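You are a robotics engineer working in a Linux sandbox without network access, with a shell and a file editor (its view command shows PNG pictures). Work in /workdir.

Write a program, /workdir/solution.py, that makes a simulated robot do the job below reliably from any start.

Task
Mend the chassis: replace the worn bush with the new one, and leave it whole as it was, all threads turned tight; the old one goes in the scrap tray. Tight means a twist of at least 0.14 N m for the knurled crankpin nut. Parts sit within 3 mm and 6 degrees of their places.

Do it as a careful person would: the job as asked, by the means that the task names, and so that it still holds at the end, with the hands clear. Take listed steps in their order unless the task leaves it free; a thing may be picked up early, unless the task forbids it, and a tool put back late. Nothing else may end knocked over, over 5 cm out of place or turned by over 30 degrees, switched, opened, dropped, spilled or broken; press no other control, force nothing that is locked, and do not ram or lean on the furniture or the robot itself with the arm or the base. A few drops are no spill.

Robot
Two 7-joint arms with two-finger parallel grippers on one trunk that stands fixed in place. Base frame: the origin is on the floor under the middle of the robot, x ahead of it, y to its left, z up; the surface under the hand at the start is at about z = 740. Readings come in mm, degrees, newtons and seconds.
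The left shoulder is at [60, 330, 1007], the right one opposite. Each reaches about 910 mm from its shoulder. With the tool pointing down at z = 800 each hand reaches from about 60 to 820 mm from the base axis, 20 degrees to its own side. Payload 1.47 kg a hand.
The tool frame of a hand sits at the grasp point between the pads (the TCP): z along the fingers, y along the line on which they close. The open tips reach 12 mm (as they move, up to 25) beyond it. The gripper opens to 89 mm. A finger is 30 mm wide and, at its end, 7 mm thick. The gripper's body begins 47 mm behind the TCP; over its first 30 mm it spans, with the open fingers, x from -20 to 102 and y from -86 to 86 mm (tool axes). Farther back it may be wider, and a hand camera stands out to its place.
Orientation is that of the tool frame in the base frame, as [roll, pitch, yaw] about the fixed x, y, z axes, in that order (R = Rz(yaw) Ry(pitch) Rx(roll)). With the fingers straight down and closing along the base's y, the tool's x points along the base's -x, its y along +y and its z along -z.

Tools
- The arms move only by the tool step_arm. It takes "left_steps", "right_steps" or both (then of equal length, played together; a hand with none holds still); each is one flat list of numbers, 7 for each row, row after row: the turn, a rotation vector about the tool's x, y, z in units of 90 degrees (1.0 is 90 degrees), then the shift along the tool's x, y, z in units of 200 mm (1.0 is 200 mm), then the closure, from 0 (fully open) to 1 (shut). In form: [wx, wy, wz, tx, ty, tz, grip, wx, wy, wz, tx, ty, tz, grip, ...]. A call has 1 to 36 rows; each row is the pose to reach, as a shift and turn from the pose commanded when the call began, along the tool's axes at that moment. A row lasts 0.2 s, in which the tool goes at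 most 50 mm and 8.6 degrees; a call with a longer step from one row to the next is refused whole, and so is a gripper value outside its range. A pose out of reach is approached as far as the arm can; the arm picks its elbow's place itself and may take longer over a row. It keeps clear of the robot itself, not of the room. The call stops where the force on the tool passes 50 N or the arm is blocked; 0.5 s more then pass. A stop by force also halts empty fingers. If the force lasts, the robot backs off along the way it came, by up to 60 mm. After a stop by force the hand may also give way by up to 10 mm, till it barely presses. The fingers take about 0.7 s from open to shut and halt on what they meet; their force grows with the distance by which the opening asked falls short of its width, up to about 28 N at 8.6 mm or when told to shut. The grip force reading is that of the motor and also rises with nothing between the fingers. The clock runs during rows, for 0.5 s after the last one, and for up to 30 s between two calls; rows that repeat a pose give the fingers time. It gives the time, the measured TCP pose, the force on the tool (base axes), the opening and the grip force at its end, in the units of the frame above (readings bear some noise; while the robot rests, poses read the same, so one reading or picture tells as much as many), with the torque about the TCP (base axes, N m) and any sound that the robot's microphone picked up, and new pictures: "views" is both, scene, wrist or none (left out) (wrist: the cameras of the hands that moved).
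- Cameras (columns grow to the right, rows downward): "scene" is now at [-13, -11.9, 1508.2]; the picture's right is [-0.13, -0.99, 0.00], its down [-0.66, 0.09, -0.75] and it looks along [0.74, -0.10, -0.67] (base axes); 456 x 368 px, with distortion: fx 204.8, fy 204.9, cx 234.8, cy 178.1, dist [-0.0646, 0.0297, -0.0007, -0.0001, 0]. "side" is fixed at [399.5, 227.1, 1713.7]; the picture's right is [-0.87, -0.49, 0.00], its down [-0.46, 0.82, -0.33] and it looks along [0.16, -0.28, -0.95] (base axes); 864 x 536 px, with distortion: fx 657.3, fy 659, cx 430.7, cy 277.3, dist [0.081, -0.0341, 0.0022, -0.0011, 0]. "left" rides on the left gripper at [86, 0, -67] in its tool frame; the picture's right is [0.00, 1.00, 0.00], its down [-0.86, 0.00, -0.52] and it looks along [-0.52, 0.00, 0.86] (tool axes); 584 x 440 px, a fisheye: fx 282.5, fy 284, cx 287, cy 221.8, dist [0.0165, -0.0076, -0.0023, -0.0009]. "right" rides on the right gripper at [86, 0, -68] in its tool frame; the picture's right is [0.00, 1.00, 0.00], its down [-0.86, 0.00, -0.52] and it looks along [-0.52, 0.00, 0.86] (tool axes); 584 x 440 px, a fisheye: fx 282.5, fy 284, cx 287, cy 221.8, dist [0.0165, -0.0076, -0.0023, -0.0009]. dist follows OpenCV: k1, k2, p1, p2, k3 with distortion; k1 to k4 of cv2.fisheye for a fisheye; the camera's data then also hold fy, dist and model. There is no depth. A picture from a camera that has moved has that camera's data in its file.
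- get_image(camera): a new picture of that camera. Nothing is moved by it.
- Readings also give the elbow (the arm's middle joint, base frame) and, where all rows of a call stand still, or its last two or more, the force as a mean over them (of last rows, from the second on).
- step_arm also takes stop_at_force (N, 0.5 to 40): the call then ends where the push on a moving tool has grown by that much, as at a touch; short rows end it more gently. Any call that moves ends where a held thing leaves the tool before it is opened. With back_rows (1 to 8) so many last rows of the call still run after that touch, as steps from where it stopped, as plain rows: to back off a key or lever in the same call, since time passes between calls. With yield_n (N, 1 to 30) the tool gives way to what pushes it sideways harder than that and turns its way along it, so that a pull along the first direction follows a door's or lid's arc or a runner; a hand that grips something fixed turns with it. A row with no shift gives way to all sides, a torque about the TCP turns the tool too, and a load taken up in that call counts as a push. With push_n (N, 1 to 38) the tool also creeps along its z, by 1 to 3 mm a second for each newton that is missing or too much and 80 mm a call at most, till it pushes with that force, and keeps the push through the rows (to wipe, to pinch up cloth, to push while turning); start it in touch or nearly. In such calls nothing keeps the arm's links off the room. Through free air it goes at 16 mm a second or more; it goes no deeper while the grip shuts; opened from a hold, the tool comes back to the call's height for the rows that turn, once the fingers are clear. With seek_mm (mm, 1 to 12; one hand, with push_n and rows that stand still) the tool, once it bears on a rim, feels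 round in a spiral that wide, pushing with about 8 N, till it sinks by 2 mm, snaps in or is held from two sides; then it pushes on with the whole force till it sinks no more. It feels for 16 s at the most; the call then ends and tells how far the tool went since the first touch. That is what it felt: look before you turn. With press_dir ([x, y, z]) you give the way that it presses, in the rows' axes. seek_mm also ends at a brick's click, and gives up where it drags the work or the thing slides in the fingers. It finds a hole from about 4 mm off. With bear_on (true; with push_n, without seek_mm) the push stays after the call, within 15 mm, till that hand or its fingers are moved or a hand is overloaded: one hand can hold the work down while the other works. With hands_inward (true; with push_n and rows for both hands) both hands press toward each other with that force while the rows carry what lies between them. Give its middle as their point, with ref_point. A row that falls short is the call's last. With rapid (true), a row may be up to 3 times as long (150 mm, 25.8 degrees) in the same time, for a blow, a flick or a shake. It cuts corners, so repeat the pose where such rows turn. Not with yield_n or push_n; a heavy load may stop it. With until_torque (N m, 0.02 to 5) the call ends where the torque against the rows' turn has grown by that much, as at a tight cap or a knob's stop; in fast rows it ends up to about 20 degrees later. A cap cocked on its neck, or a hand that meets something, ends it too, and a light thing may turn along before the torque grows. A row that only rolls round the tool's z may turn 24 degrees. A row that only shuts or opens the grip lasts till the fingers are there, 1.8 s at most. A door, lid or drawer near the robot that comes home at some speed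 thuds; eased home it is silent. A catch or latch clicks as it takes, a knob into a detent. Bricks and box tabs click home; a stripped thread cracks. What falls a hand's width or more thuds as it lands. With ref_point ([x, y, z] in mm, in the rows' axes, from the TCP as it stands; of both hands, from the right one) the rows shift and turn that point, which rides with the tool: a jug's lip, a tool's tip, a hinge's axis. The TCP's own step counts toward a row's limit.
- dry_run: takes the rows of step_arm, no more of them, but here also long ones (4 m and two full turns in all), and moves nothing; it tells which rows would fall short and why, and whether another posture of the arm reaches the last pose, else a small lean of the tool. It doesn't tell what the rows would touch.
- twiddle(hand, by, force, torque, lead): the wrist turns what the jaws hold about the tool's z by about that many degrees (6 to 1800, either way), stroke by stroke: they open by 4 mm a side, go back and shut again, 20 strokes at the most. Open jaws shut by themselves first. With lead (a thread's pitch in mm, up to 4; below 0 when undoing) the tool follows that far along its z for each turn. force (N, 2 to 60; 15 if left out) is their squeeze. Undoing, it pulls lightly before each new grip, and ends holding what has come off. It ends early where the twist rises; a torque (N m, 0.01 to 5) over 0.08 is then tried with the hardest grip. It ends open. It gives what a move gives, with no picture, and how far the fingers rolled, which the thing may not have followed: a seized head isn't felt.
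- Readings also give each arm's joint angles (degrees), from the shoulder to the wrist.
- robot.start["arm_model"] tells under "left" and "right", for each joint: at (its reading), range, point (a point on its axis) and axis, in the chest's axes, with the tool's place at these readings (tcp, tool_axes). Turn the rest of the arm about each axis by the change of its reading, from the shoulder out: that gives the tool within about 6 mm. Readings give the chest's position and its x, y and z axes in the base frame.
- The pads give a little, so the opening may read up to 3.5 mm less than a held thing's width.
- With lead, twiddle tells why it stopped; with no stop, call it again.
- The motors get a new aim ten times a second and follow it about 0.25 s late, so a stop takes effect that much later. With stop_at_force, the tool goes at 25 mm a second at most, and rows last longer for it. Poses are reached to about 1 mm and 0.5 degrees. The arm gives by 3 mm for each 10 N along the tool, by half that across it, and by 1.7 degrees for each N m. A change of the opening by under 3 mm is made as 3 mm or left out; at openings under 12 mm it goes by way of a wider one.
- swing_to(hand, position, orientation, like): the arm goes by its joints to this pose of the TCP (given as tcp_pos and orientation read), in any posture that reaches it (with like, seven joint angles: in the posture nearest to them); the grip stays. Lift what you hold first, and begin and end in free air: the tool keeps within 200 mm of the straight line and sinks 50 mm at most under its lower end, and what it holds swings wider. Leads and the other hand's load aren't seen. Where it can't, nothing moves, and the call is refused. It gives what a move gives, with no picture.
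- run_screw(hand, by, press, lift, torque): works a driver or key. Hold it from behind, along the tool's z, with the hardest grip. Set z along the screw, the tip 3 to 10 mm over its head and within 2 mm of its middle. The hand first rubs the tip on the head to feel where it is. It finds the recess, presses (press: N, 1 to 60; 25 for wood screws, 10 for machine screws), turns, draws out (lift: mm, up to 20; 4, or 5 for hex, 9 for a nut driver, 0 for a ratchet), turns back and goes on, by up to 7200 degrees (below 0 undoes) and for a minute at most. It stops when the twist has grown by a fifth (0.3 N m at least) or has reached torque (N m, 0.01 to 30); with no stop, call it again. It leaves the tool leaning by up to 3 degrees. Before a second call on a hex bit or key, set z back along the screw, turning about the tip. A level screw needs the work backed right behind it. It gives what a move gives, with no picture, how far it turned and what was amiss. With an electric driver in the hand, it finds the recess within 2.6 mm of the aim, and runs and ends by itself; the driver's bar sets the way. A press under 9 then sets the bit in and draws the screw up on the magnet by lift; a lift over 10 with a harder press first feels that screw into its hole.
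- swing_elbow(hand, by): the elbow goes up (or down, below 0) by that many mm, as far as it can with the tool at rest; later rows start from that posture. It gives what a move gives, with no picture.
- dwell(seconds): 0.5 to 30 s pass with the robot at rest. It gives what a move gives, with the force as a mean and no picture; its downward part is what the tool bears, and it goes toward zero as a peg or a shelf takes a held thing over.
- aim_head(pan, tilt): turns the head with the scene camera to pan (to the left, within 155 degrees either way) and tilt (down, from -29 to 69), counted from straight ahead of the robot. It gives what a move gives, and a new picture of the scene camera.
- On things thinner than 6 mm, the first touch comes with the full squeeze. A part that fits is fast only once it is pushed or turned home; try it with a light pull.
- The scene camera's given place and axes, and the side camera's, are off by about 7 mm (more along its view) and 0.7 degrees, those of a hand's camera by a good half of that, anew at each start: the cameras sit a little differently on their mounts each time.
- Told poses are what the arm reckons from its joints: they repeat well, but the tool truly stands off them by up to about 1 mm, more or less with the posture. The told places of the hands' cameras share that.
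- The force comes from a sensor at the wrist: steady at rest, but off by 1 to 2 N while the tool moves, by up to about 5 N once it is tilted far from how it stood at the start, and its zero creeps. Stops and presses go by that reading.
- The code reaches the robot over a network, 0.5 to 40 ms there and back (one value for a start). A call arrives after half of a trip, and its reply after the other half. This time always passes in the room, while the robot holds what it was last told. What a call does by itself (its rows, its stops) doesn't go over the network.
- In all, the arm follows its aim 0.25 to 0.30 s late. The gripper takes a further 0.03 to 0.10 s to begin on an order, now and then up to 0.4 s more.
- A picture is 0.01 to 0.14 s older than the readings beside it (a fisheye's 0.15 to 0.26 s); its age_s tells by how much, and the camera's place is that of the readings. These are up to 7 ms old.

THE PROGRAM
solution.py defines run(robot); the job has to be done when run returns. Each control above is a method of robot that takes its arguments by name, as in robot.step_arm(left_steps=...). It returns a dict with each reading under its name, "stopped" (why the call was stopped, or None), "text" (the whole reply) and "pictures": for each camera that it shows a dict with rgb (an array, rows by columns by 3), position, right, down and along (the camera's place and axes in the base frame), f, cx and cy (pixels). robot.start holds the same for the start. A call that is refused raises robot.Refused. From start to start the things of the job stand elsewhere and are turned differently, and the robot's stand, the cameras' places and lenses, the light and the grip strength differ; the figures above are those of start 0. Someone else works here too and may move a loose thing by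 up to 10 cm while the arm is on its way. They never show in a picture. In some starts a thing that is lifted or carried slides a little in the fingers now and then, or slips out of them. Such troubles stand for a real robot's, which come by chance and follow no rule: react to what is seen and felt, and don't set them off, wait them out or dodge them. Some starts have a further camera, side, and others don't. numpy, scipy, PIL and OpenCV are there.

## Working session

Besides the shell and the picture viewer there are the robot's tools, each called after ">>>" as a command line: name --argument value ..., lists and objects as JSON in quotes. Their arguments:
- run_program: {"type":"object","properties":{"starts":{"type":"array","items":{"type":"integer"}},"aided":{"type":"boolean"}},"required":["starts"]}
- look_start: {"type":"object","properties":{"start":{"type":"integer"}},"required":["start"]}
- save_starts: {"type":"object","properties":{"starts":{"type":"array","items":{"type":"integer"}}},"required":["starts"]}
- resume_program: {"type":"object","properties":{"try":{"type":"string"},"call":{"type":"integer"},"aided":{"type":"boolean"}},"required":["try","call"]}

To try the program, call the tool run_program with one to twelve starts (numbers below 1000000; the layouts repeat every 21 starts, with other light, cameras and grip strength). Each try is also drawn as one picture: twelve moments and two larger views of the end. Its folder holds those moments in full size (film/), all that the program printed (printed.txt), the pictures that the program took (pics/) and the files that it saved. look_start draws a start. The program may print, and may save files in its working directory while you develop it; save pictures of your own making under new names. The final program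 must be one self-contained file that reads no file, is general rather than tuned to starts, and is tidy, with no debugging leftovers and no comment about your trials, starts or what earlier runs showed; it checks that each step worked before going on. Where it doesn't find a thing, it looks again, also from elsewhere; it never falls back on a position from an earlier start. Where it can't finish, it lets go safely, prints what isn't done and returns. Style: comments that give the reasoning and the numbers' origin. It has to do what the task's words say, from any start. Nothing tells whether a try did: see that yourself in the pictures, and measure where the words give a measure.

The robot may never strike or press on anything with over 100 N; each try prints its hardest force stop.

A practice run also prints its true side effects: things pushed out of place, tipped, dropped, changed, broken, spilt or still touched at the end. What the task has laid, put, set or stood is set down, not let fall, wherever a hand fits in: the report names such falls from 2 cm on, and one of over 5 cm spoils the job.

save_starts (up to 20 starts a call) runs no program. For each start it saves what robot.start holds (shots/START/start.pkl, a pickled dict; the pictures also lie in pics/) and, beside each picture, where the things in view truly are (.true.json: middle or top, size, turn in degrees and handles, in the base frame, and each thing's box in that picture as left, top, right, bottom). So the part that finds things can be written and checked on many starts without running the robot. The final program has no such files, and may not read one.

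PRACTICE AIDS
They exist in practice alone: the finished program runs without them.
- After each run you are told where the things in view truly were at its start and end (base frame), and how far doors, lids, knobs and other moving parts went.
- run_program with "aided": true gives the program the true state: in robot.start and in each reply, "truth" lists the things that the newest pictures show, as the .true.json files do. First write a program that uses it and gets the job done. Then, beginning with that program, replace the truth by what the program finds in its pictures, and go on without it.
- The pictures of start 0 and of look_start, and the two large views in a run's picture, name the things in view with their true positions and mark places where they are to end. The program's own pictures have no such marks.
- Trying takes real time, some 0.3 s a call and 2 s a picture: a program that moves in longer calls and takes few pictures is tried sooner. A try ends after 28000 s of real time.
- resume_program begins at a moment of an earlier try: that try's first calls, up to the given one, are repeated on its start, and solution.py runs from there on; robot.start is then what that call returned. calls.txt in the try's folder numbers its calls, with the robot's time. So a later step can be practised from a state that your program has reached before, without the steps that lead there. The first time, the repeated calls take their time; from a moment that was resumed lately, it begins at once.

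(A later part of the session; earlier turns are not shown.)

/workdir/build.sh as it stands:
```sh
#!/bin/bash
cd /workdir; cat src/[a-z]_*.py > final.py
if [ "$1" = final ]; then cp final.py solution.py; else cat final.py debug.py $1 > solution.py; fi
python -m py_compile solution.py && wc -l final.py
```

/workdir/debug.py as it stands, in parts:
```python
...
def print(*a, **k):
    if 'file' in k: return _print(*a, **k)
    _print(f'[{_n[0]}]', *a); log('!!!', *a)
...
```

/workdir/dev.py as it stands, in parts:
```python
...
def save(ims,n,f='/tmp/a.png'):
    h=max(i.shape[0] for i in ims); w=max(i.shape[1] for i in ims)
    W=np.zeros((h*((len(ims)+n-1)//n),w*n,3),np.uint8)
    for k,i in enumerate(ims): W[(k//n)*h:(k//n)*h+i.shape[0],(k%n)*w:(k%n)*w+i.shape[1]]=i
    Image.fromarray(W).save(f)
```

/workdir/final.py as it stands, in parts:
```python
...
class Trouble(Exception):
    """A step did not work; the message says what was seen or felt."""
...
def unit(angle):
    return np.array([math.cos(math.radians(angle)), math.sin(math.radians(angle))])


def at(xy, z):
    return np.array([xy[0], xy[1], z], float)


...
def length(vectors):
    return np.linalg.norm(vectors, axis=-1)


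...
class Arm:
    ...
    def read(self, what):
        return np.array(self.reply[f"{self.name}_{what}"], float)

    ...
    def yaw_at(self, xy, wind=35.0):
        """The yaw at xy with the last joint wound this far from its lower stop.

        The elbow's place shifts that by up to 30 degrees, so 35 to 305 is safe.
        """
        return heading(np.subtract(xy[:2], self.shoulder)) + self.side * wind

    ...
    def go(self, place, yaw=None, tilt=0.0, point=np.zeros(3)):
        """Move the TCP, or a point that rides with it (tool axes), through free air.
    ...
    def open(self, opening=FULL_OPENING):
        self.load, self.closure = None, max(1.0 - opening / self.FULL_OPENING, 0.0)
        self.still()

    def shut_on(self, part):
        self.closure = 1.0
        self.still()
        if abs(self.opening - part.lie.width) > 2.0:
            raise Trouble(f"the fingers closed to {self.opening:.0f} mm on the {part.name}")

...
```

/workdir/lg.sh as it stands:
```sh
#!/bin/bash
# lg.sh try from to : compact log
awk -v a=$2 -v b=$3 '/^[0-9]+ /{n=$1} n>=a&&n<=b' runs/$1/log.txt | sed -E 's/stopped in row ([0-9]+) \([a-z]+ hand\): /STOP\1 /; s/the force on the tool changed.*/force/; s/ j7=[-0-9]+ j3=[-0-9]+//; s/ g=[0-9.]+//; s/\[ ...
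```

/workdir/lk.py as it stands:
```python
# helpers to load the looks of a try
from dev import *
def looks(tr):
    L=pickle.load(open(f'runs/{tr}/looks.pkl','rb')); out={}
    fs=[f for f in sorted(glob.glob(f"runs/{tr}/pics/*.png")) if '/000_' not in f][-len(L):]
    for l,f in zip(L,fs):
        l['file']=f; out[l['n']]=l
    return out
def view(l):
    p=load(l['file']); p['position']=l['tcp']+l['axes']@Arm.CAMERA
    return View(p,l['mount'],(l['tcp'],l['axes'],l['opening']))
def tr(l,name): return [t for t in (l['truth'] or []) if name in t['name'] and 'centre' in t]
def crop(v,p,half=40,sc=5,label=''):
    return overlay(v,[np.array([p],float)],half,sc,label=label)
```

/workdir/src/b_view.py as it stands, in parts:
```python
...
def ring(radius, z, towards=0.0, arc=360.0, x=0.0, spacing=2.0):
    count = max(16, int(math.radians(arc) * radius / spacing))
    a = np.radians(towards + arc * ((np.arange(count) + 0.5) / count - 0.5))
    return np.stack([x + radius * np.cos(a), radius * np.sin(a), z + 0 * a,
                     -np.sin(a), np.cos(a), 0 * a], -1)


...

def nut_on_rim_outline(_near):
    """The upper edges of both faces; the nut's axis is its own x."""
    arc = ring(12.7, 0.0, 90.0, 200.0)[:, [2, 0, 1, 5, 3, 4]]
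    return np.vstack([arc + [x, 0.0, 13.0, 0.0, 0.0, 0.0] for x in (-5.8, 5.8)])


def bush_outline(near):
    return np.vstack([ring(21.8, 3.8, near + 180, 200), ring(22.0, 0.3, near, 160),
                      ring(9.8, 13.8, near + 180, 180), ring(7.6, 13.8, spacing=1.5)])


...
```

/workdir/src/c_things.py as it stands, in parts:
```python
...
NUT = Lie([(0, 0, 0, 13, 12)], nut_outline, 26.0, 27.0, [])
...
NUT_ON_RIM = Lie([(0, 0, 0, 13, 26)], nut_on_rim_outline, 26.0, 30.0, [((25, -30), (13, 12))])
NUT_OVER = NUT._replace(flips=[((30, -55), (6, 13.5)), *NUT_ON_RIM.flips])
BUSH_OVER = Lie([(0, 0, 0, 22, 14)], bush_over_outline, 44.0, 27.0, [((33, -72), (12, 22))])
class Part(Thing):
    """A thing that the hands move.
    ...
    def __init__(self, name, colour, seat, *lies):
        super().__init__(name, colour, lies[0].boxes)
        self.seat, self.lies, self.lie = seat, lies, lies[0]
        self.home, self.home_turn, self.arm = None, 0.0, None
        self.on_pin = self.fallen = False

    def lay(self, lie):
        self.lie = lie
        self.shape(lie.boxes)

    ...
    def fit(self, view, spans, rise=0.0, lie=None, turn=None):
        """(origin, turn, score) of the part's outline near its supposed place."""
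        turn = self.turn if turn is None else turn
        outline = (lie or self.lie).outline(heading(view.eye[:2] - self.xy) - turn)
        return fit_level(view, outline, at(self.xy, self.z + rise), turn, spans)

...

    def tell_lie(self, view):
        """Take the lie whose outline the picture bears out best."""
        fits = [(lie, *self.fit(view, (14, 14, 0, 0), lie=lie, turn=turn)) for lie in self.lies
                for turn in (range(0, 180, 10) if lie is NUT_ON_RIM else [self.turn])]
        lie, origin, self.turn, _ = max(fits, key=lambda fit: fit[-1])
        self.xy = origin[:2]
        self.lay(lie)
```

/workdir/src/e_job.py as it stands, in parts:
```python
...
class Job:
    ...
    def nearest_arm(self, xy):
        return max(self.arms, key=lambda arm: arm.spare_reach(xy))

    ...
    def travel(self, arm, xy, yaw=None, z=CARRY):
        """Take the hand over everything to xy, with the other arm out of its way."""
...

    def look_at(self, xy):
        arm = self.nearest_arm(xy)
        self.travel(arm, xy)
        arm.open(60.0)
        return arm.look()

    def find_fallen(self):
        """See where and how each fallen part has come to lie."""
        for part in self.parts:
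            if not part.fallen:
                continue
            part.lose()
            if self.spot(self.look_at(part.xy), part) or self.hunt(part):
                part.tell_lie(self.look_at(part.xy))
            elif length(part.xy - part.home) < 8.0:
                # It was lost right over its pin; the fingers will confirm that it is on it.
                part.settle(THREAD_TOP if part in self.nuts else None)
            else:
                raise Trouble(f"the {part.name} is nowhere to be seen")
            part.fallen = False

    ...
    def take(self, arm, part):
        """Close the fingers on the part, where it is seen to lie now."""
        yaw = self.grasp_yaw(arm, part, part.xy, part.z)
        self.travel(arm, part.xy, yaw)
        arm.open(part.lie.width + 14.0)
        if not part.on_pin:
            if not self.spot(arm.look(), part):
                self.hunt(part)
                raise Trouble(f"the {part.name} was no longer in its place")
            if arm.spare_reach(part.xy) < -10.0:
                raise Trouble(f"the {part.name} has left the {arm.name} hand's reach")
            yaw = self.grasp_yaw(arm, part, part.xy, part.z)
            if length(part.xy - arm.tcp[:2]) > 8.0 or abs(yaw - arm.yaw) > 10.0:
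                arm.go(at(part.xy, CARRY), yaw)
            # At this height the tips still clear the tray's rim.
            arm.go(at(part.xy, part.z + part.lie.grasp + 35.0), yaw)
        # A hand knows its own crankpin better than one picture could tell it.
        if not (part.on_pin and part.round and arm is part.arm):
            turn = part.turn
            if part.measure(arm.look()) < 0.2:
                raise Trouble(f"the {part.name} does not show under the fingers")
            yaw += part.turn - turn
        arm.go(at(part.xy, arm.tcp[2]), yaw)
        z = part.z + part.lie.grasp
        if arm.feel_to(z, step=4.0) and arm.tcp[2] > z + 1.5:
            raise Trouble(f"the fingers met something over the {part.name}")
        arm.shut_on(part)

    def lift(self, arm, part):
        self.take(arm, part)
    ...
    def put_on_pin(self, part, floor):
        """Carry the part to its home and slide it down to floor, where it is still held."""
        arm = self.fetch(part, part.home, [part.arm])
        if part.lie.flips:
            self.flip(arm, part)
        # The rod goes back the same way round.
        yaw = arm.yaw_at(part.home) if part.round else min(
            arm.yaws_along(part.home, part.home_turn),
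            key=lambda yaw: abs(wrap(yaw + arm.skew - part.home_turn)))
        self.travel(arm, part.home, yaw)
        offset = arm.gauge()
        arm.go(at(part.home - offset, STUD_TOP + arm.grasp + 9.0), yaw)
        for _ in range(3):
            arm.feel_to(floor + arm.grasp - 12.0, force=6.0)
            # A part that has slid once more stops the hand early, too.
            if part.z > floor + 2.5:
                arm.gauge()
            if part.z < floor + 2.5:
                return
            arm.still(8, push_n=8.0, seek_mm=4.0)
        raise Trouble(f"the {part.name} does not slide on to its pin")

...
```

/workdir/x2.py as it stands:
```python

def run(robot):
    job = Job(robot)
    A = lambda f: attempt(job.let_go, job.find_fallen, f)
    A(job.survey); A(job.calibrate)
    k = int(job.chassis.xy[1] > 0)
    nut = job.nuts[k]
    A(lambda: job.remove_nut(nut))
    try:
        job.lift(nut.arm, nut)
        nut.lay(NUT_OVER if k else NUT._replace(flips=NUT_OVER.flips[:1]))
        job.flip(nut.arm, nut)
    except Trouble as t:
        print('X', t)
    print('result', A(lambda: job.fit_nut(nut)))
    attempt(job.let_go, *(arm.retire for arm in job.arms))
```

>>> run_program --starts '[0,3,4,5,7,10,12,17]' --aided true

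```text
start 0: the program ran to its end; ended at 279 s after 143 calls; force stops 0; side effects: none; picture: runs/018_start0/film.png
truly, at the start (base frame, mm): new bush middle [732.0, 236.0, 747.0], turned -63.0 degrees; crankpin bush middle [659.0, -120.0, 808.0], turned -90.0 degrees; short coupling rod middle [659.0, -20.0, 810.0], turned -90.0 degrees; knurled crankpin nut middle [659.0, 80.0, 822.0], turned -90.0 degrees; knurled crankpin nut middle [659.0, -120.0, 822.0], turned -90.0 degrees; worn bush middle [659.0, 80.0, 808.0], turned -90.0 degrees; tray top [521.0, -252.0, 744.0], turned -109.0 degrees; scrap tray middle [521.0, -252.0, 754.0], turned -109.0 degrees
truly, at the end (base frame, mm): new bush middle [732.0, 236.0, 747.0], turned -63.0 degrees; crankpin bush middle [659.0, -120.0, 808.0], turned -90.0 degrees; short coupling rod middle [659.0, -20.0, 810.0], turned -90.0 degrees; knurled crankpin nut middle [659.0, 80.0, 822.0], turned 56.0 degrees; knurled crankpin nut middle [659.0, -120.0, 822.0], turned -90.0 degrees; worn bush middle [659.0, 80.0, 808.0], turned -90.0 degrees; tray top [521.0, -252.0, 744.0], turned -109.0 degrees; scrap tray middle [521.0, -252.0, 754.0], turned -109.0 degrees; fire bar middle [445.0, -637.0, 764.0], turned 0.0 degrees; fire bar middle [445.0, -670.0, 764.0], turned 0.0 degrees; fire bar middle [445.0, -703.0, 764.0], turned 0.0 degrees
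[89] X the left nut slipped from the fingers
[141] result True

start 3: the program ran to its end; ended at 426 s after 236 calls; force stops 0; side effects: none; picture: runs/018_start3/film.png
truly, at the start (base frame, mm): new bush middle [484.0, 102.0, 747.0], turned 62.0 degrees; crankpin bush middle [659.0, -170.0, 808.0], turned -90.0 degrees; short coupling rod middle [659.0, -70.0, 810.0], turned -90.0 degrees; knurled crankpin nut middle [659.0, 30.0, 822.0], turned -90.0 degrees; knurled crankpin nut middle [659.0, -170.0, 822.0], turned -90.0 degrees; worn bush middle [659.0, 30.0, 808.0], turned -90.0 degrees; tray top [561.0, -23.0, 744.0], turned 87.0 degrees; scrap tray middle [561.0, -23.0, 754.0], turned 87.0 degrees
truly, at the end (base frame, mm): new bush middle [484.0, 102.0, 747.0], turned 62.0 degrees; crankpin bush middle [659.0, -170.0, 808.0], turned -90.0 degrees; short coupling rod middle [659.0, -70.0, 810.0], turned -90.0 degrees; knurled crankpin nut middle [659.0, 30.0, 822.0], turned 61.0 degrees; knurled crankpin nut middle [659.0, -170.0, 822.0], turned -90.0 degrees; worn bush middle [659.0, 30.0, 808.0], turned -90.0 degrees; tray top [561.0, -23.0, 744.0], turned 87.0 degrees; fire bar middle [445.0, -687.0, 764.0], turned 0.0 degrees; scrap tray middle [561.0, -23.0, 754.0], turned 87.0 degrees
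[94] X the left nut had to be turned over
[130] Trouble: the left nut had to be turned over.
[181] Trouble: the left nut had to be turned over.
[234] result True

start 4: the program ran to its end; ended at 363 s after 203 calls; force stops 0; side effects: none; picture: runs/018_start4/film.png
truly, at the start (base frame, mm): new bush middle [506.0, 106.0, 747.0], turned -176.0 degrees; crankpin bush middle [609.0, -20.0, 808.0], turned -90.0 degrees; short coupling rod middle [609.0, 80.0, 810.0], turned -90.0 degrees; knurled crankpin nut middle [609.0, 180.0, 822.0], turned -90.0 degrees; knurled crankpin nut middle [609.0, -20.0, 822.0], turned -90.0 degrees; worn bush middle [609.0, 180.0, 808.0], turned -90.0 degrees; tray top [495.0, -251.0, 744.0], turned -91.0 degrees; scrap tray middle [495.0, -251.0, 754.0], turned -91.0 degrees
truly, at the end (base frame, mm): new bush middle [506.0, 106.0, 747.0], turned -176.0 degrees; crankpin bush middle [609.0, -20.0, 808.0], turned -90.0 degrees; short coupling rod middle [609.0, 80.0, 810.0], turned -90.0 degrees; knurled crankpin nut middle [609.0, 180.0, 822.0], turned -90.0 degrees; knurled crankpin nut middle [609.0, -20.0, 822.0], turned -36.0 degrees; worn bush middle [609.0, 180.0, 808.0], turned -90.0 degrees; tray top [495.0, -251.0, 744.0], turned -91.0 degrees; scrap tray middle [495.0, -251.0, 754.0], turned -91.0 degrees; fire bar middle [395.0, -537.0, 764.0], turned 0.0 degrees; fire bar middle [395.0, -570.0, 764.0], turned 0.0 degrees; chassis leaflet middle [860.0, 176.0, 873.0], turned -92.0 degrees; fire bar middle [395.0, -603.0, 764.0], turned 0.0 degrees; fire bar middle [395.0, -636.0, 764.0], turned 0.0 degrees; fire bar middle [395.0, -669.0, 764.0], turned 0.0 degrees
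[100] X the right nut had to be turned over
[151] Trouble: the right nut had to be turned over.
[201] result True

start 5: the program ran to its end; ended at 421 s after 241 calls; force stops 0; side effects: none; picture: runs/018_start5/film.png
truly, at the start (base frame, mm): new bush middle [488.0, 258.0, 747.0], turned 28.0 degrees; crankpin bush middle [609.0, -170.0, 808.0], turned -90.0 degrees; short coupling rod middle [609.0, -70.0, 810.0], turned -90.0 degrees; knurled crankpin nut middle [609.0, 30.0, 822.0], turned -90.0 degrees; knurled crankpin nut middle [609.0, -170.0, 822.0], turned -90.0 degrees; worn bush middle [609.0, 30.0, 808.0], turned -90.0 degrees; tray top [521.0, -371.0, 744.0], turned -65.0 degrees; scrap tray middle [521.0, -371.0, 754.0], turned -65.0 degrees
truly, at the end (base frame, mm): new bush middle [488.0, 258.0, 747.0], turned 28.0 degrees; crankpin bush middle [609.0, -170.0, 808.0], turned -90.0 degrees; short coupling rod middle [609.0, -70.0, 810.0], turned -90.0 degrees; knurled crankpin nut middle [609.0, 30.0, 822.0], turned 4.0 degrees; knurled crankpin nut middle [609.0, -170.0, 822.0], turned -90.0 degrees; worn bush middle [609.0, 30.0, 808.0], turned -90.0 degrees; tray top [521.0, -371.0, 744.0], turned -65.0 degrees; scrap tray middle [521.0, -371.0, 754.0], turned -65.0 degrees; fire bar middle [395.0, -687.0, 764.0], turned 0.0 degrees
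[99] X the left nut had to be turned over
[135] Trouble: the left nut had to be turned over.
[186] Trouble: the left nut had to be turned over.
[239] result True

start 7: the program ran to its end; ended at 420 s after 240 calls; force stops 0; side effects: none; picture: runs/018_start7/film.png
truly, at the start (base frame, mm): new bush middle [605.0, 230.0, 747.0], turned -33.0 degrees; crankpin bush middle [609.0, -170.0, 808.0], turned -90.0 degrees; short coupling rod middle [609.0, -70.0, 810.0], turned -90.0 degrees; knurled crankpin nut middle [609.0, 30.0, 822.0], turned -90.0 degrees; knurled crankpin nut middle [609.0, -170.0, 822.0], turned -90.0 degrees; worn bush middle [609.0, 30.0, 808.0], turned -90.0 degrees; tray top [567.0, -349.0, 744.0], turned -93.0 degrees
truly, at the end (base frame, mm): new bush middle [605.0, 230.0, 747.0], turned -33.0 degrees; crankpin bush middle [609.0, -170.0, 808.0], turned -90.0 degrees; short coupling rod middle [609.0, -70.0, 810.0], turned -90.0 degrees; knurled crankpin nut middle [609.0, 30.0, 822.0], turned 63.0 degrees; knurled crankpin nut middle [609.0, -170.0, 822.0], turned -90.0 degrees; worn bush middle [609.0, 30.0, 808.0], turned -90.0 degrees; tray top [567.0, -349.0, 744.0], turned -93.0 degrees; scrap tray middle [567.0, -349.0, 754.0], turned -93.0 degrees; chassis leaflet middle [847.0, -156.0, 873.0], turned -94.0 degrees; fire bar middle [395.0, -687.0, 764.0], turned 0.0 degrees
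[99] X the left nut had to be turned over
[135] Trouble: the left nut had to be turned over.
[186] Trouble: the left nut had to be turned over.
[238] result True

start 10: the program ran to its end; ended at 465 s after 260 calls; force stops 0; side effects: none; picture: runs/018_start10/film.png
truly, at the start (base frame, mm): new bush middle [514.0, 281.0, 747.0], turned -166.0 degrees; crankpin bush middle [609.0, 30.0, 808.0], turned -90.0 degrees; short coupling rod middle [609.0, 130.0, 810.0], turned -90.0 degrees; knurled crankpin nut middle [609.0, 230.0, 822.0], turned -90.0 degrees; knurled crankpin nut middle [609.0, 30.0, 822.0], turned -90.0 degrees; worn bush middle [609.0, 230.0, 808.0], turned -90.0 degrees; tray top [627.0, -176.0, 744.0], turned -74.0 degrees; scrap tray middle [627.0, -176.0, 754.0], turned -74.0 degrees
truly, at the end (base frame, mm): new bush middle [514.0, 281.0, 747.0], turned -166.0 degrees; crankpin bush middle [609.0, 30.0, 808.0], turned -90.0 degrees; short coupling rod middle [609.0, 130.0, 810.0], turned -90.0 degrees; knurled crankpin nut middle [609.0, 230.0, 822.0], turned -90.0 degrees; knurled crankpin nut middle [609.0, 30.0, 822.0], turned -29.0 degrees; worn bush middle [609.0, 230.0, 808.0], turned -90.0 degrees; tray top [627.0, -176.0, 744.0], turned -74.0 degrees; fire bar middle [395.0, -487.0, 764.0], turned 0.0 degrees; scrap tray middle [627.0, -176.0, 754.0], turned -74.0 degrees; fire bar middle [395.0, -520.0, 764.0], turned 0.0 degrees; fire bar middle [395.0, -553.0, 764.0], turned 0.0 degrees; chassis leaflet middle [832.0, 191.0, 873.0], turned -94.0 degrees; fire bar middle [395.0, -586.0, 764.0], turned 0.0 degrees; fire bar middle [395.0, -619.0, 764.0], turned 0.0 degrees
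[117] X the right nut had to be turned over
[155] Trouble: the right nut slipped from the fingers.
[206] Trouble: the right nut had to be turned over.
[258] result True

start 12: the program ran to its end; ended at 419 s after 239 calls; force stops 0; side effects: none; picture: runs/018_start12/film.png
truly, at the start (base frame, mm): new bush middle [458.0, 263.0, 747.0], turned -75.0 degrees; crankpin bush middle [609.0, -120.0, 808.0], turned -90.0 degrees; short coupling rod middle [609.0, -20.0, 810.0], turned -90.0 degrees; knurled crankpin nut middle [609.0, 80.0, 822.0], turned -90.0 degrees; knurled crankpin nut middle [609.0, -120.0, 822.0], turned -90.0 degrees; worn bush middle [609.0, 80.0, 808.0], turned -90.0 degrees; tray top [593.0, -336.0, 744.0], turned -81.0 degrees; scrap tray middle [593.0, -336.0, 754.0], turned -81.0 degrees
truly, at the end (base frame, mm): new bush middle [458.0, 263.0, 747.0], turned -75.0 degrees; crankpin bush middle [609.0, -120.0, 808.0], turned -90.0 degrees; short coupling rod middle [609.0, -20.0, 810.0], turned -90.0 degrees; knurled crankpin nut middle [609.0, 80.0, 822.0], turned 36.0 degrees; knurled crankpin nut middle [609.0, -120.0, 822.0], turned -90.0 degrees; worn bush middle [609.0, 80.0, 808.0], turned -90.0 degrees; tray top [593.0, -336.0, 744.0], turned -81.0 degrees; scrap tray middle [593.0, -336.0, 754.0], turned -81.0 degrees; fire bar middle [395.0, -637.0, 764.0], turned 0.0 degrees; chassis leaflet middle [859.0, -120.0, 873.0], turned -93.0 degrees; fire bar middle [395.0, -670.0, 764.0], turned 0.0 degrees
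[99] X the left nut had to be turned over
[135] Trouble: the left nut had to be turned over.
[186] Trouble: the left nut had to be turned over.
[237] result True

start 17: the program ran to its end; ended at 422 s after 229 calls; force stops 0; side effects: none; picture: runs/018_start17/film.png
truly, at the start (base frame, mm): new bush middle [664.0, 380.0, 747.0], turned -138.0 degrees; crankpin bush middle [659.0, 30.0, 808.0], turned -90.0 degrees; short coupling rod middle [659.0, 130.0, 810.0], turned -90.0 degrees; knurled crankpin nut middle [659.0, 230.0, 822.0], turned -90.0 degrees; knurled crankpin nut middle [659.0, 30.0, 822.0], turned -90.0 degrees; worn bush middle [659.0, 230.0, 808.0], turned -90.0 degrees; tray top [530.0, -180.0, 744.0], turned -91.0 degrees; scrap tray middle [530.0, -180.0, 754.0], turned -91.0 degrees
truly, at the end (base frame, mm): new bush middle [664.0, 380.0, 747.0], turned -138.0 degrees; crankpin bush middle [659.0, 30.0, 808.0], turned -90.0 degrees; short coupling rod middle [659.0, 130.0, 810.0], turned -90.0 degrees; knurled crankpin nut middle [659.0, 230.0, 822.0], turned -90.0 degrees; knurled crankpin nut middle [659.0, 30.0, 822.0], turned 23.0 degrees; worn bush middle [659.0, 230.0, 808.0], turned -90.0 degrees; tray top [530.0, -180.0, 744.0], turned -91.0 degrees; fire bar middle [445.0, -487.0, 764.0], turned 0.0 degrees; fire bar middle [445.0, -520.0, 764.0], turned 0.0 degrees; scrap tray middle [530.0, -180.0, 754.0], turned -91.0 degrees; fire bar middle [445.0, -553.0, 764.0], turned 0.0 degrees; fire bar middle [445.0, -586.0, 764.0], turned 0.0 degrees; fire bar middle [445.0, -619.0, 764.0], turned 0.0 degrees; chassis leaflet middle [899.0, 193.0, 873.0], turned -100.0 degrees
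[117] X the right nut had to be turned over
[168] Trouble: the right nut had to be turned over.
[227] result True
```

```bash
cd /workdir && grep -l "leant\|hardest press" runs/018*/log.txt; for t in 0:85:90 10:146:156; do IFS=: read a b c <<< $t; ./lg.sh 018_start$a $b $c 150 | grep -v "^ [|T]"; done; for s in 0 3 4 5 7 10 12 17; do grep -E "fit .*spans=\(14" runs/018_start$s/log.txt | sed -E 's/.*score=([0-9.]+).*/\1/' | python -c "
import sys
v=[float(x) for x in sys.stdin]
print($s,[(v[i],max(v[i+1:i+19])) for i in range(0,len(v),19)])"; grep tell_lie runs/018_start$s/log.txt | awk '{printf "%s ",$4}'; echo; done
```

```text
85 166s l go<travel<flip p=[412. 90.4 874.6] yaw=46 F=[-0.6 0.1 -0.3] Mz=-0.02 w=40.0 
86 168s l go<flip<run p=[400.6 79.7 782.2] yaw=46 F=[-0.5 0.4 0. ] Mz=-0.06 w=40.0 
87 170s l feel_to<flip<run p=[400.5 79.8 770. ] yaw=46 F=[-0.5 0.1 0. ] Mz=-0.04 w=40.0 
88 171s l still<shut_on<flip p=[400.5 79.7 770.1] yaw=46 F=[-0.4 0.2 0.4] Mz=-0.08 w=26.0 
89 172s l go<flip<run p=[401.6 80.7 799.1] yaw=46 F=[-0.4 0.2 0.1] Mz=-0.04 w=19.5 
!!! X the left nut slipped from the fingers
90 173s l still<open<let_go p=[401.5 80.5 799.3] yaw=46 F=[-0.5 0.1 -0.1] Mz=-0.04 w=37.5 
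146 266s l still<open<set_down p=[411.1 89.4 766.5] yaw=45 F=[-0.6 0.3 0. ] Mz=0.00 w=39.6 
147 267s l go<rise<set_down p=[410.4 89.3 875.3] yaw=45 F=[-0.2 0.2 -0.3] Mz=0.01 w=39.6 
148 269s l go<retire<flip p=[411.7 88.4 959.9] yaw=45 F=[-0.3 0.3 -0.2] Mz=0.00 w=39.6 
149 271s l flip<fit_nut<<lambda> p=[569.9 358.9 1019.9] yaw=38 F=[-0.5 0.2 -0.2] Mz=0.00 w=39.6 
150 274s l go<travel<flip p=[413.1 90.1 875. ] yaw=46 F=[-0.4 0.2 0.2] Mz=0.00 w=39.6 
151 276s l go<flip<fit_nut p=[403.4 81.4 782.1] yaw=46 F=[0.1 0.4 -0.3] Mz=-0.01 w=39.6 
152 278s l feel_to<flip<fit_nut p=[402.4 80. 770.3] yaw=46 F=[-0.1 0.1 0.2] Mz=-0.01 w=39.6 
153 279s l still<shut_on<flip p=[402.4 80. 770.4] yaw=45 F=[0.1 0. 0.5] Mz=-0.01 w=26.1 
154 280s l go<flip<fit_nut p=[402.9 81.5 800. ] yaw=46 F=[-0.2 0. 0.5] Mz=-0.02 w=23.1 
155 280s l go<flip<fit_nut p=[402.7 81.6 800.1] yaw=45 F=[0.2 0.1 0.4] Mz=0.00 w=0.0 STOP1 the held thing left the tool; the commanded pose is now the
!!! Trouble: the right nut slipped from the fingers.
156 282s l still<open<let_go p=[402.6 81.7 800. ] yaw=45 F=[0.1 0.1 0.3] Mz=0.00 w=38.0 
0 [(0.42, 0.23)]
nut_outline 
3 [(0.21, 0.26), (0.36, 0.21), (0.37, 0.22)]
nut_on_rim_outline nut_outline nut_outline 
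4 [(0.39, 0.22), (0.4, 0.22)]
nut_outline nut_outline 
5 [(0.24, 0.28), (0.4, 0.23), (0.42, 0.24)]
nut_on_rim_outline nut_outline nut_outline 
7 [(0.21, 0.26), (0.4, 0.22), (0.4, 0.23)]
nut_on_rim_outline nut_outline nut_outline 
10 [(0.38, 0.22), (0.4, 0.22), (0.38, 0.21)]
nut_outline nut_outline nut_outline 
12 [(0.2, 0.24), (0.38, 0.21), (0.38, 0.22)]
nut_on_rim_outline nut_outline nut_outline 
17 [(0.38, 0.21), (0.37, 0.22)]
nut_outline nut_outline 
```

```bash
cd /workdir && cat > t10.py <<'EOF'
from lk import *
ims=[]
for t in ['017_start0','017_start3','018_start3','018_start5','018_start7','018_start12']:
    L=looks(t); c=0
    for n,l in L.items():
        ks=[k for k in tr(l,'nut') if 80<k['tilt']<100 and k['centre'][2]<756]
        if ks and not l['load'] and length(np.array(ks[0]['centre'][:2])-l['tcp'][:2])<10:
            c+=1
            if c in(2,4):
                v=view(l); ims.append(crop(v,ks[0]['centre'],32,5,f"{t[1:3]}{t[9:]} {n} y{ks[0]['yaw']}"))
save(ims,4)
EOF
python t10.py
```

```text
(no output)
```

View /tmp/a.png

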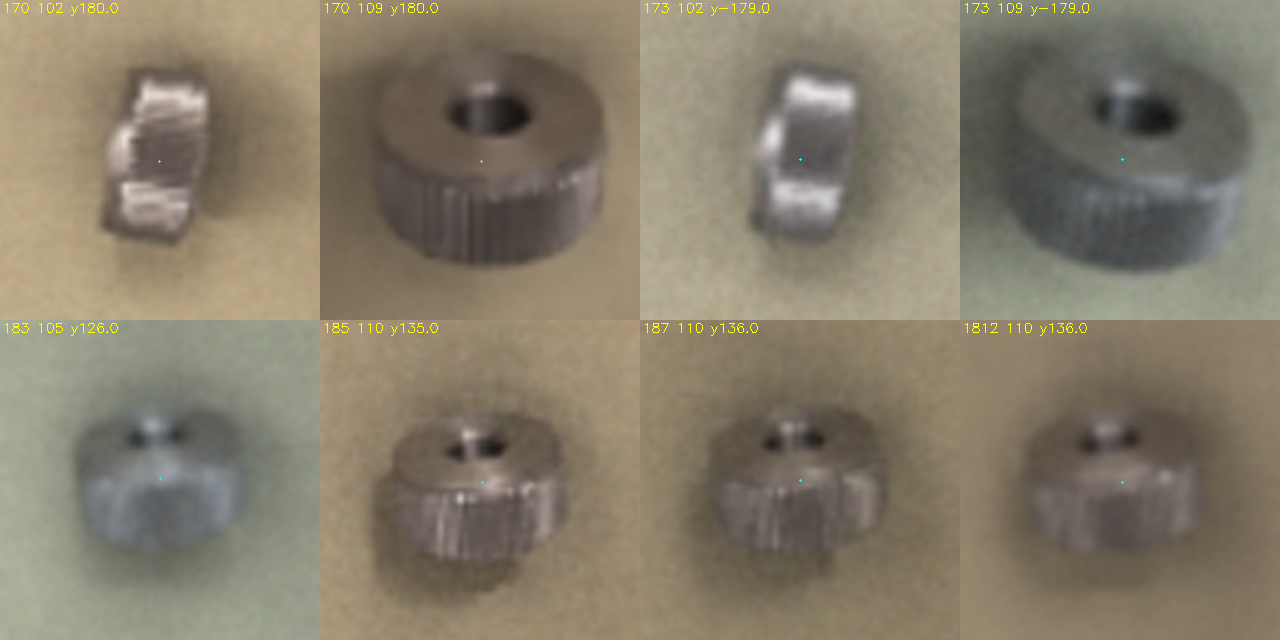

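```bash
cd /workdir && python - <<'EOF'
p='src/b_view.py'; s=open(p).read()
i=s.index("def nut_on_rim_outline"); j=s.index("def bush_outline")
s=s[:i]+'''def nut_on_rim_outline(near):
    """Its axis is its own x; the near face shows whole, the far one its upper edge."""
    x = math.copysign(5.8, unit(near)[0])
    faces = np.vstack([ring(12.7, x), ring(4.2, x), ring(12.7, -x, 90.0, 180.0)])
    return faces[:, [2, 0, 1, 5, 3, 4]] + [0.0, 0.0, 13.0, 0.0, 0.0, 0.0]


'''+s[j:]
open(p,'w').write(s)
p='src/c_things.py'; s=open(p).read()
i=s.index("    def tell_lie")
s=s[:i]+'''    def tell_lie(self, views):
        """Take the lie whose outline the pictures bear out best."""
        ways = [(lie, turn) for lie in self.lies
                for turn in (range(0, 180, 10) if lie is NUT_ON_RIM else [self.turn])]
        lie, self.turn = max(ways, key=lambda way: sum(
            self.fit(view, (14, 14, 0, 0), 0.0, *way)[2] for view in views))
        self.lay(lie)
'''
s=s.replace("flips=[((30, -55), (6, 13.5))","flips=[((10, -70), (6, 13.8))")
open(p,'w').write(s)
p='src/e_job.py'; s=open(p).read()
s=s.replace('''    def look_at(self, xy):
        arm = self.nearest_arm(xy)
        self.travel(arm, xy)''','''    def look_at(self, xy, wind=35.0):
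        arm = self.nearest_arm(xy)
        self.travel(arm, xy, arm.yaw_at(xy, wind))''')
s=s.replace("part.tell_lie(self.look_at(part.xy))","part.tell_lie([self.look_at(part.xy, wind) for wind in (35.0, 125.0)])")
open(p,'w').write(s)
EOF
cat > t11.py <<'EOF'
from lk import *
for t in sorted(glob.glob('runs/01[78]_*')):
    t=t[5:]; L=looks(t); out=[]
    for n,l in L.items():
        ks=[k for k in tr(l,'nut') if k['centre'][2]<756]
        if ks and not l['load'] and length(np.array(ks[0]['centre'][:2])-l['tcp'][:2])<10 and l['tcp'][2]>860:
            k=ks[0]; v=view(l); p=Part('n','steel',0,NUT,NUT_ON_RIM); p.xy=l['tcp'][:2]
            f=p.fit(v,(14,14,0,0))[2]; r=[p.fit(v,(14,14,0,0),0,NUT_ON_RIM,a)[2] for a in range(0,180,10)]
            out.append(f"{'RIM' if 80<k['tilt']<100 else 'flat'} {f:.2f}/{max(r):.2f}"+(f"@{(np.argmax(r)*10-k['yaw'])%180-90:.0f}" if 80<k['tilt']<100 else ''))
    print(t,' '.join(out[:7]))
EOF
python t11.py
```

```text
017_start0 flat 0.40/0.20 RIM 0.25/0.38@0 RIM 0.24/0.35@0 RIM 0.23/0.30@0 RIM 0.20/0.26@1 RIM 0.21/0.28@3 RIM 0.22/0.28@0
017_start10 flat 0.40/0.22 flat 0.39/0.22 flat 0.40/0.24 flat 0.42/0.23 flat 0.38/0.22 flat 0.39/0.23 flat 0.40/0.24
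017_start3 flat 0.33/0.20 RIM 0.22/0.31@-1 RIM 0.22/0.32@-1 RIM 0.19/0.28@-1 flat 0.37/0.22 flat 0.36/0.22
017_start4 flat 0.39/0.23 flat 0.39/0.22 flat 0.38/0.22 flat 0.38/0.22 flat 0.39/0.22 flat 0.40/0.22 flat 0.38/0.22
018_start0 flat 0.40/0.20 flat 0.42/0.22 flat 0.41/0.20
018_start10 flat 0.40/0.23 flat 0.42/0.23 flat 0.38/0.23 flat 0.38/0.21 flat 0.40/0.23 flat 0.40/0.22 flat 0.39/0.23
018_start12 flat 0.37/0.20 RIM 0.20/0.23@-6 RIM 0.20/0.24@4 flat 0.38/0.20 flat 0.38/0.21 flat 0.37/0.21 flat 0.38/0.20
018_start17 flat 0.39/0.19 flat 0.38/0.21 flat 0.38/0.19 flat 0.36/0.20 flat 0.38/0.20 flat 0.37/0.20 flat 0.37/0.20
018_start3 flat 0.33/0.20 RIM 0.21/0.23@-6 RIM 0.21/0.23@4 flat 0.37/0.22 flat 0.36/0.21 flat 0.37/0.21 flat 0.35/0.21
018_start4 flat 0.40/0.22 flat 0.39/0.22 flat 0.39/0.23 flat 0.40/0.23 flat 0.40/0.22 flat 0.40/0.22 flat 0.40/0.22
018_start5 flat 0.40/0.23 RIM 0.24/0.29@-5 RIM 0.24/0.29@-5 flat 0.40/0.25 flat 0.42/0.24 flat 0.41/0.25
018_start7 flat 0.39/0.23 RIM 0.21/0.25@-6 RIM 0.19/0.24@4 flat 0.39/0.23 flat 0.40/0.23 flat 0.40/0.22
```

```bash
cd /workdir && sed -i 's/\bfallen = /unsure = /; s/part\.fallen/part.unsure/g; s/self\.fallen/self.unsure/g; s/find_fallen/find_again/g' src/c_things.py src/e_job.py x2.py && python - <<'EOF'
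p='src/e_job.py'; s=open(p).read()
s=s.replace('''"""See where and how each fallen part has come to lie."""''','''"""See where and how each part lies that has fallen, or was not as expected."""''')
s=s.replace('''            arm.go(at(part.xy, part.z + part.lie.grasp + 35.0), yaw)
''','''            arm.go(at(part.xy, part.z + part.lie.grasp + 35.0), yaw)
            part.unsure = True
''')
s=s.replace('''over the {part.name}")
        arm.shut_on(part)
''','''over the {part.name}")
        arm.shut_on(part)
        part.unsure = False
''')
s=s.replace('''        raise Trouble(f"the {part.name} does not slide on''','''        part.unsure = True
        raise Trouble(f"the {part.name} does not slide on''')
open(p,'w').write(s)
EOF
grep -n "unsure\|fallen" src/*.py; ./build.sh
```

```text
src/c_things.py:95:        self.on_pin = self.unsure = False
src/c_things.py:106:        """Note that the part has fallen, so that its place and lie are unsure."""
src/c_things.py:107:        self.z, self.on_pin, self.unsure = TABLE, False, True
src/e_job.py:88:        """See where and how each part lies that has fallen, or was not as expected."""
src/e_job.py:90:            if not part.unsure:
src/e_job.py:100:            part.unsure = False
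src/e_job.py:221:            part.unsure = True
src/e_job.py:233:        part.unsure = False
src/e_job.py:308:        part.unsure = True
src/e_job.py:358:        part.unsure = True
1232 final.py
```

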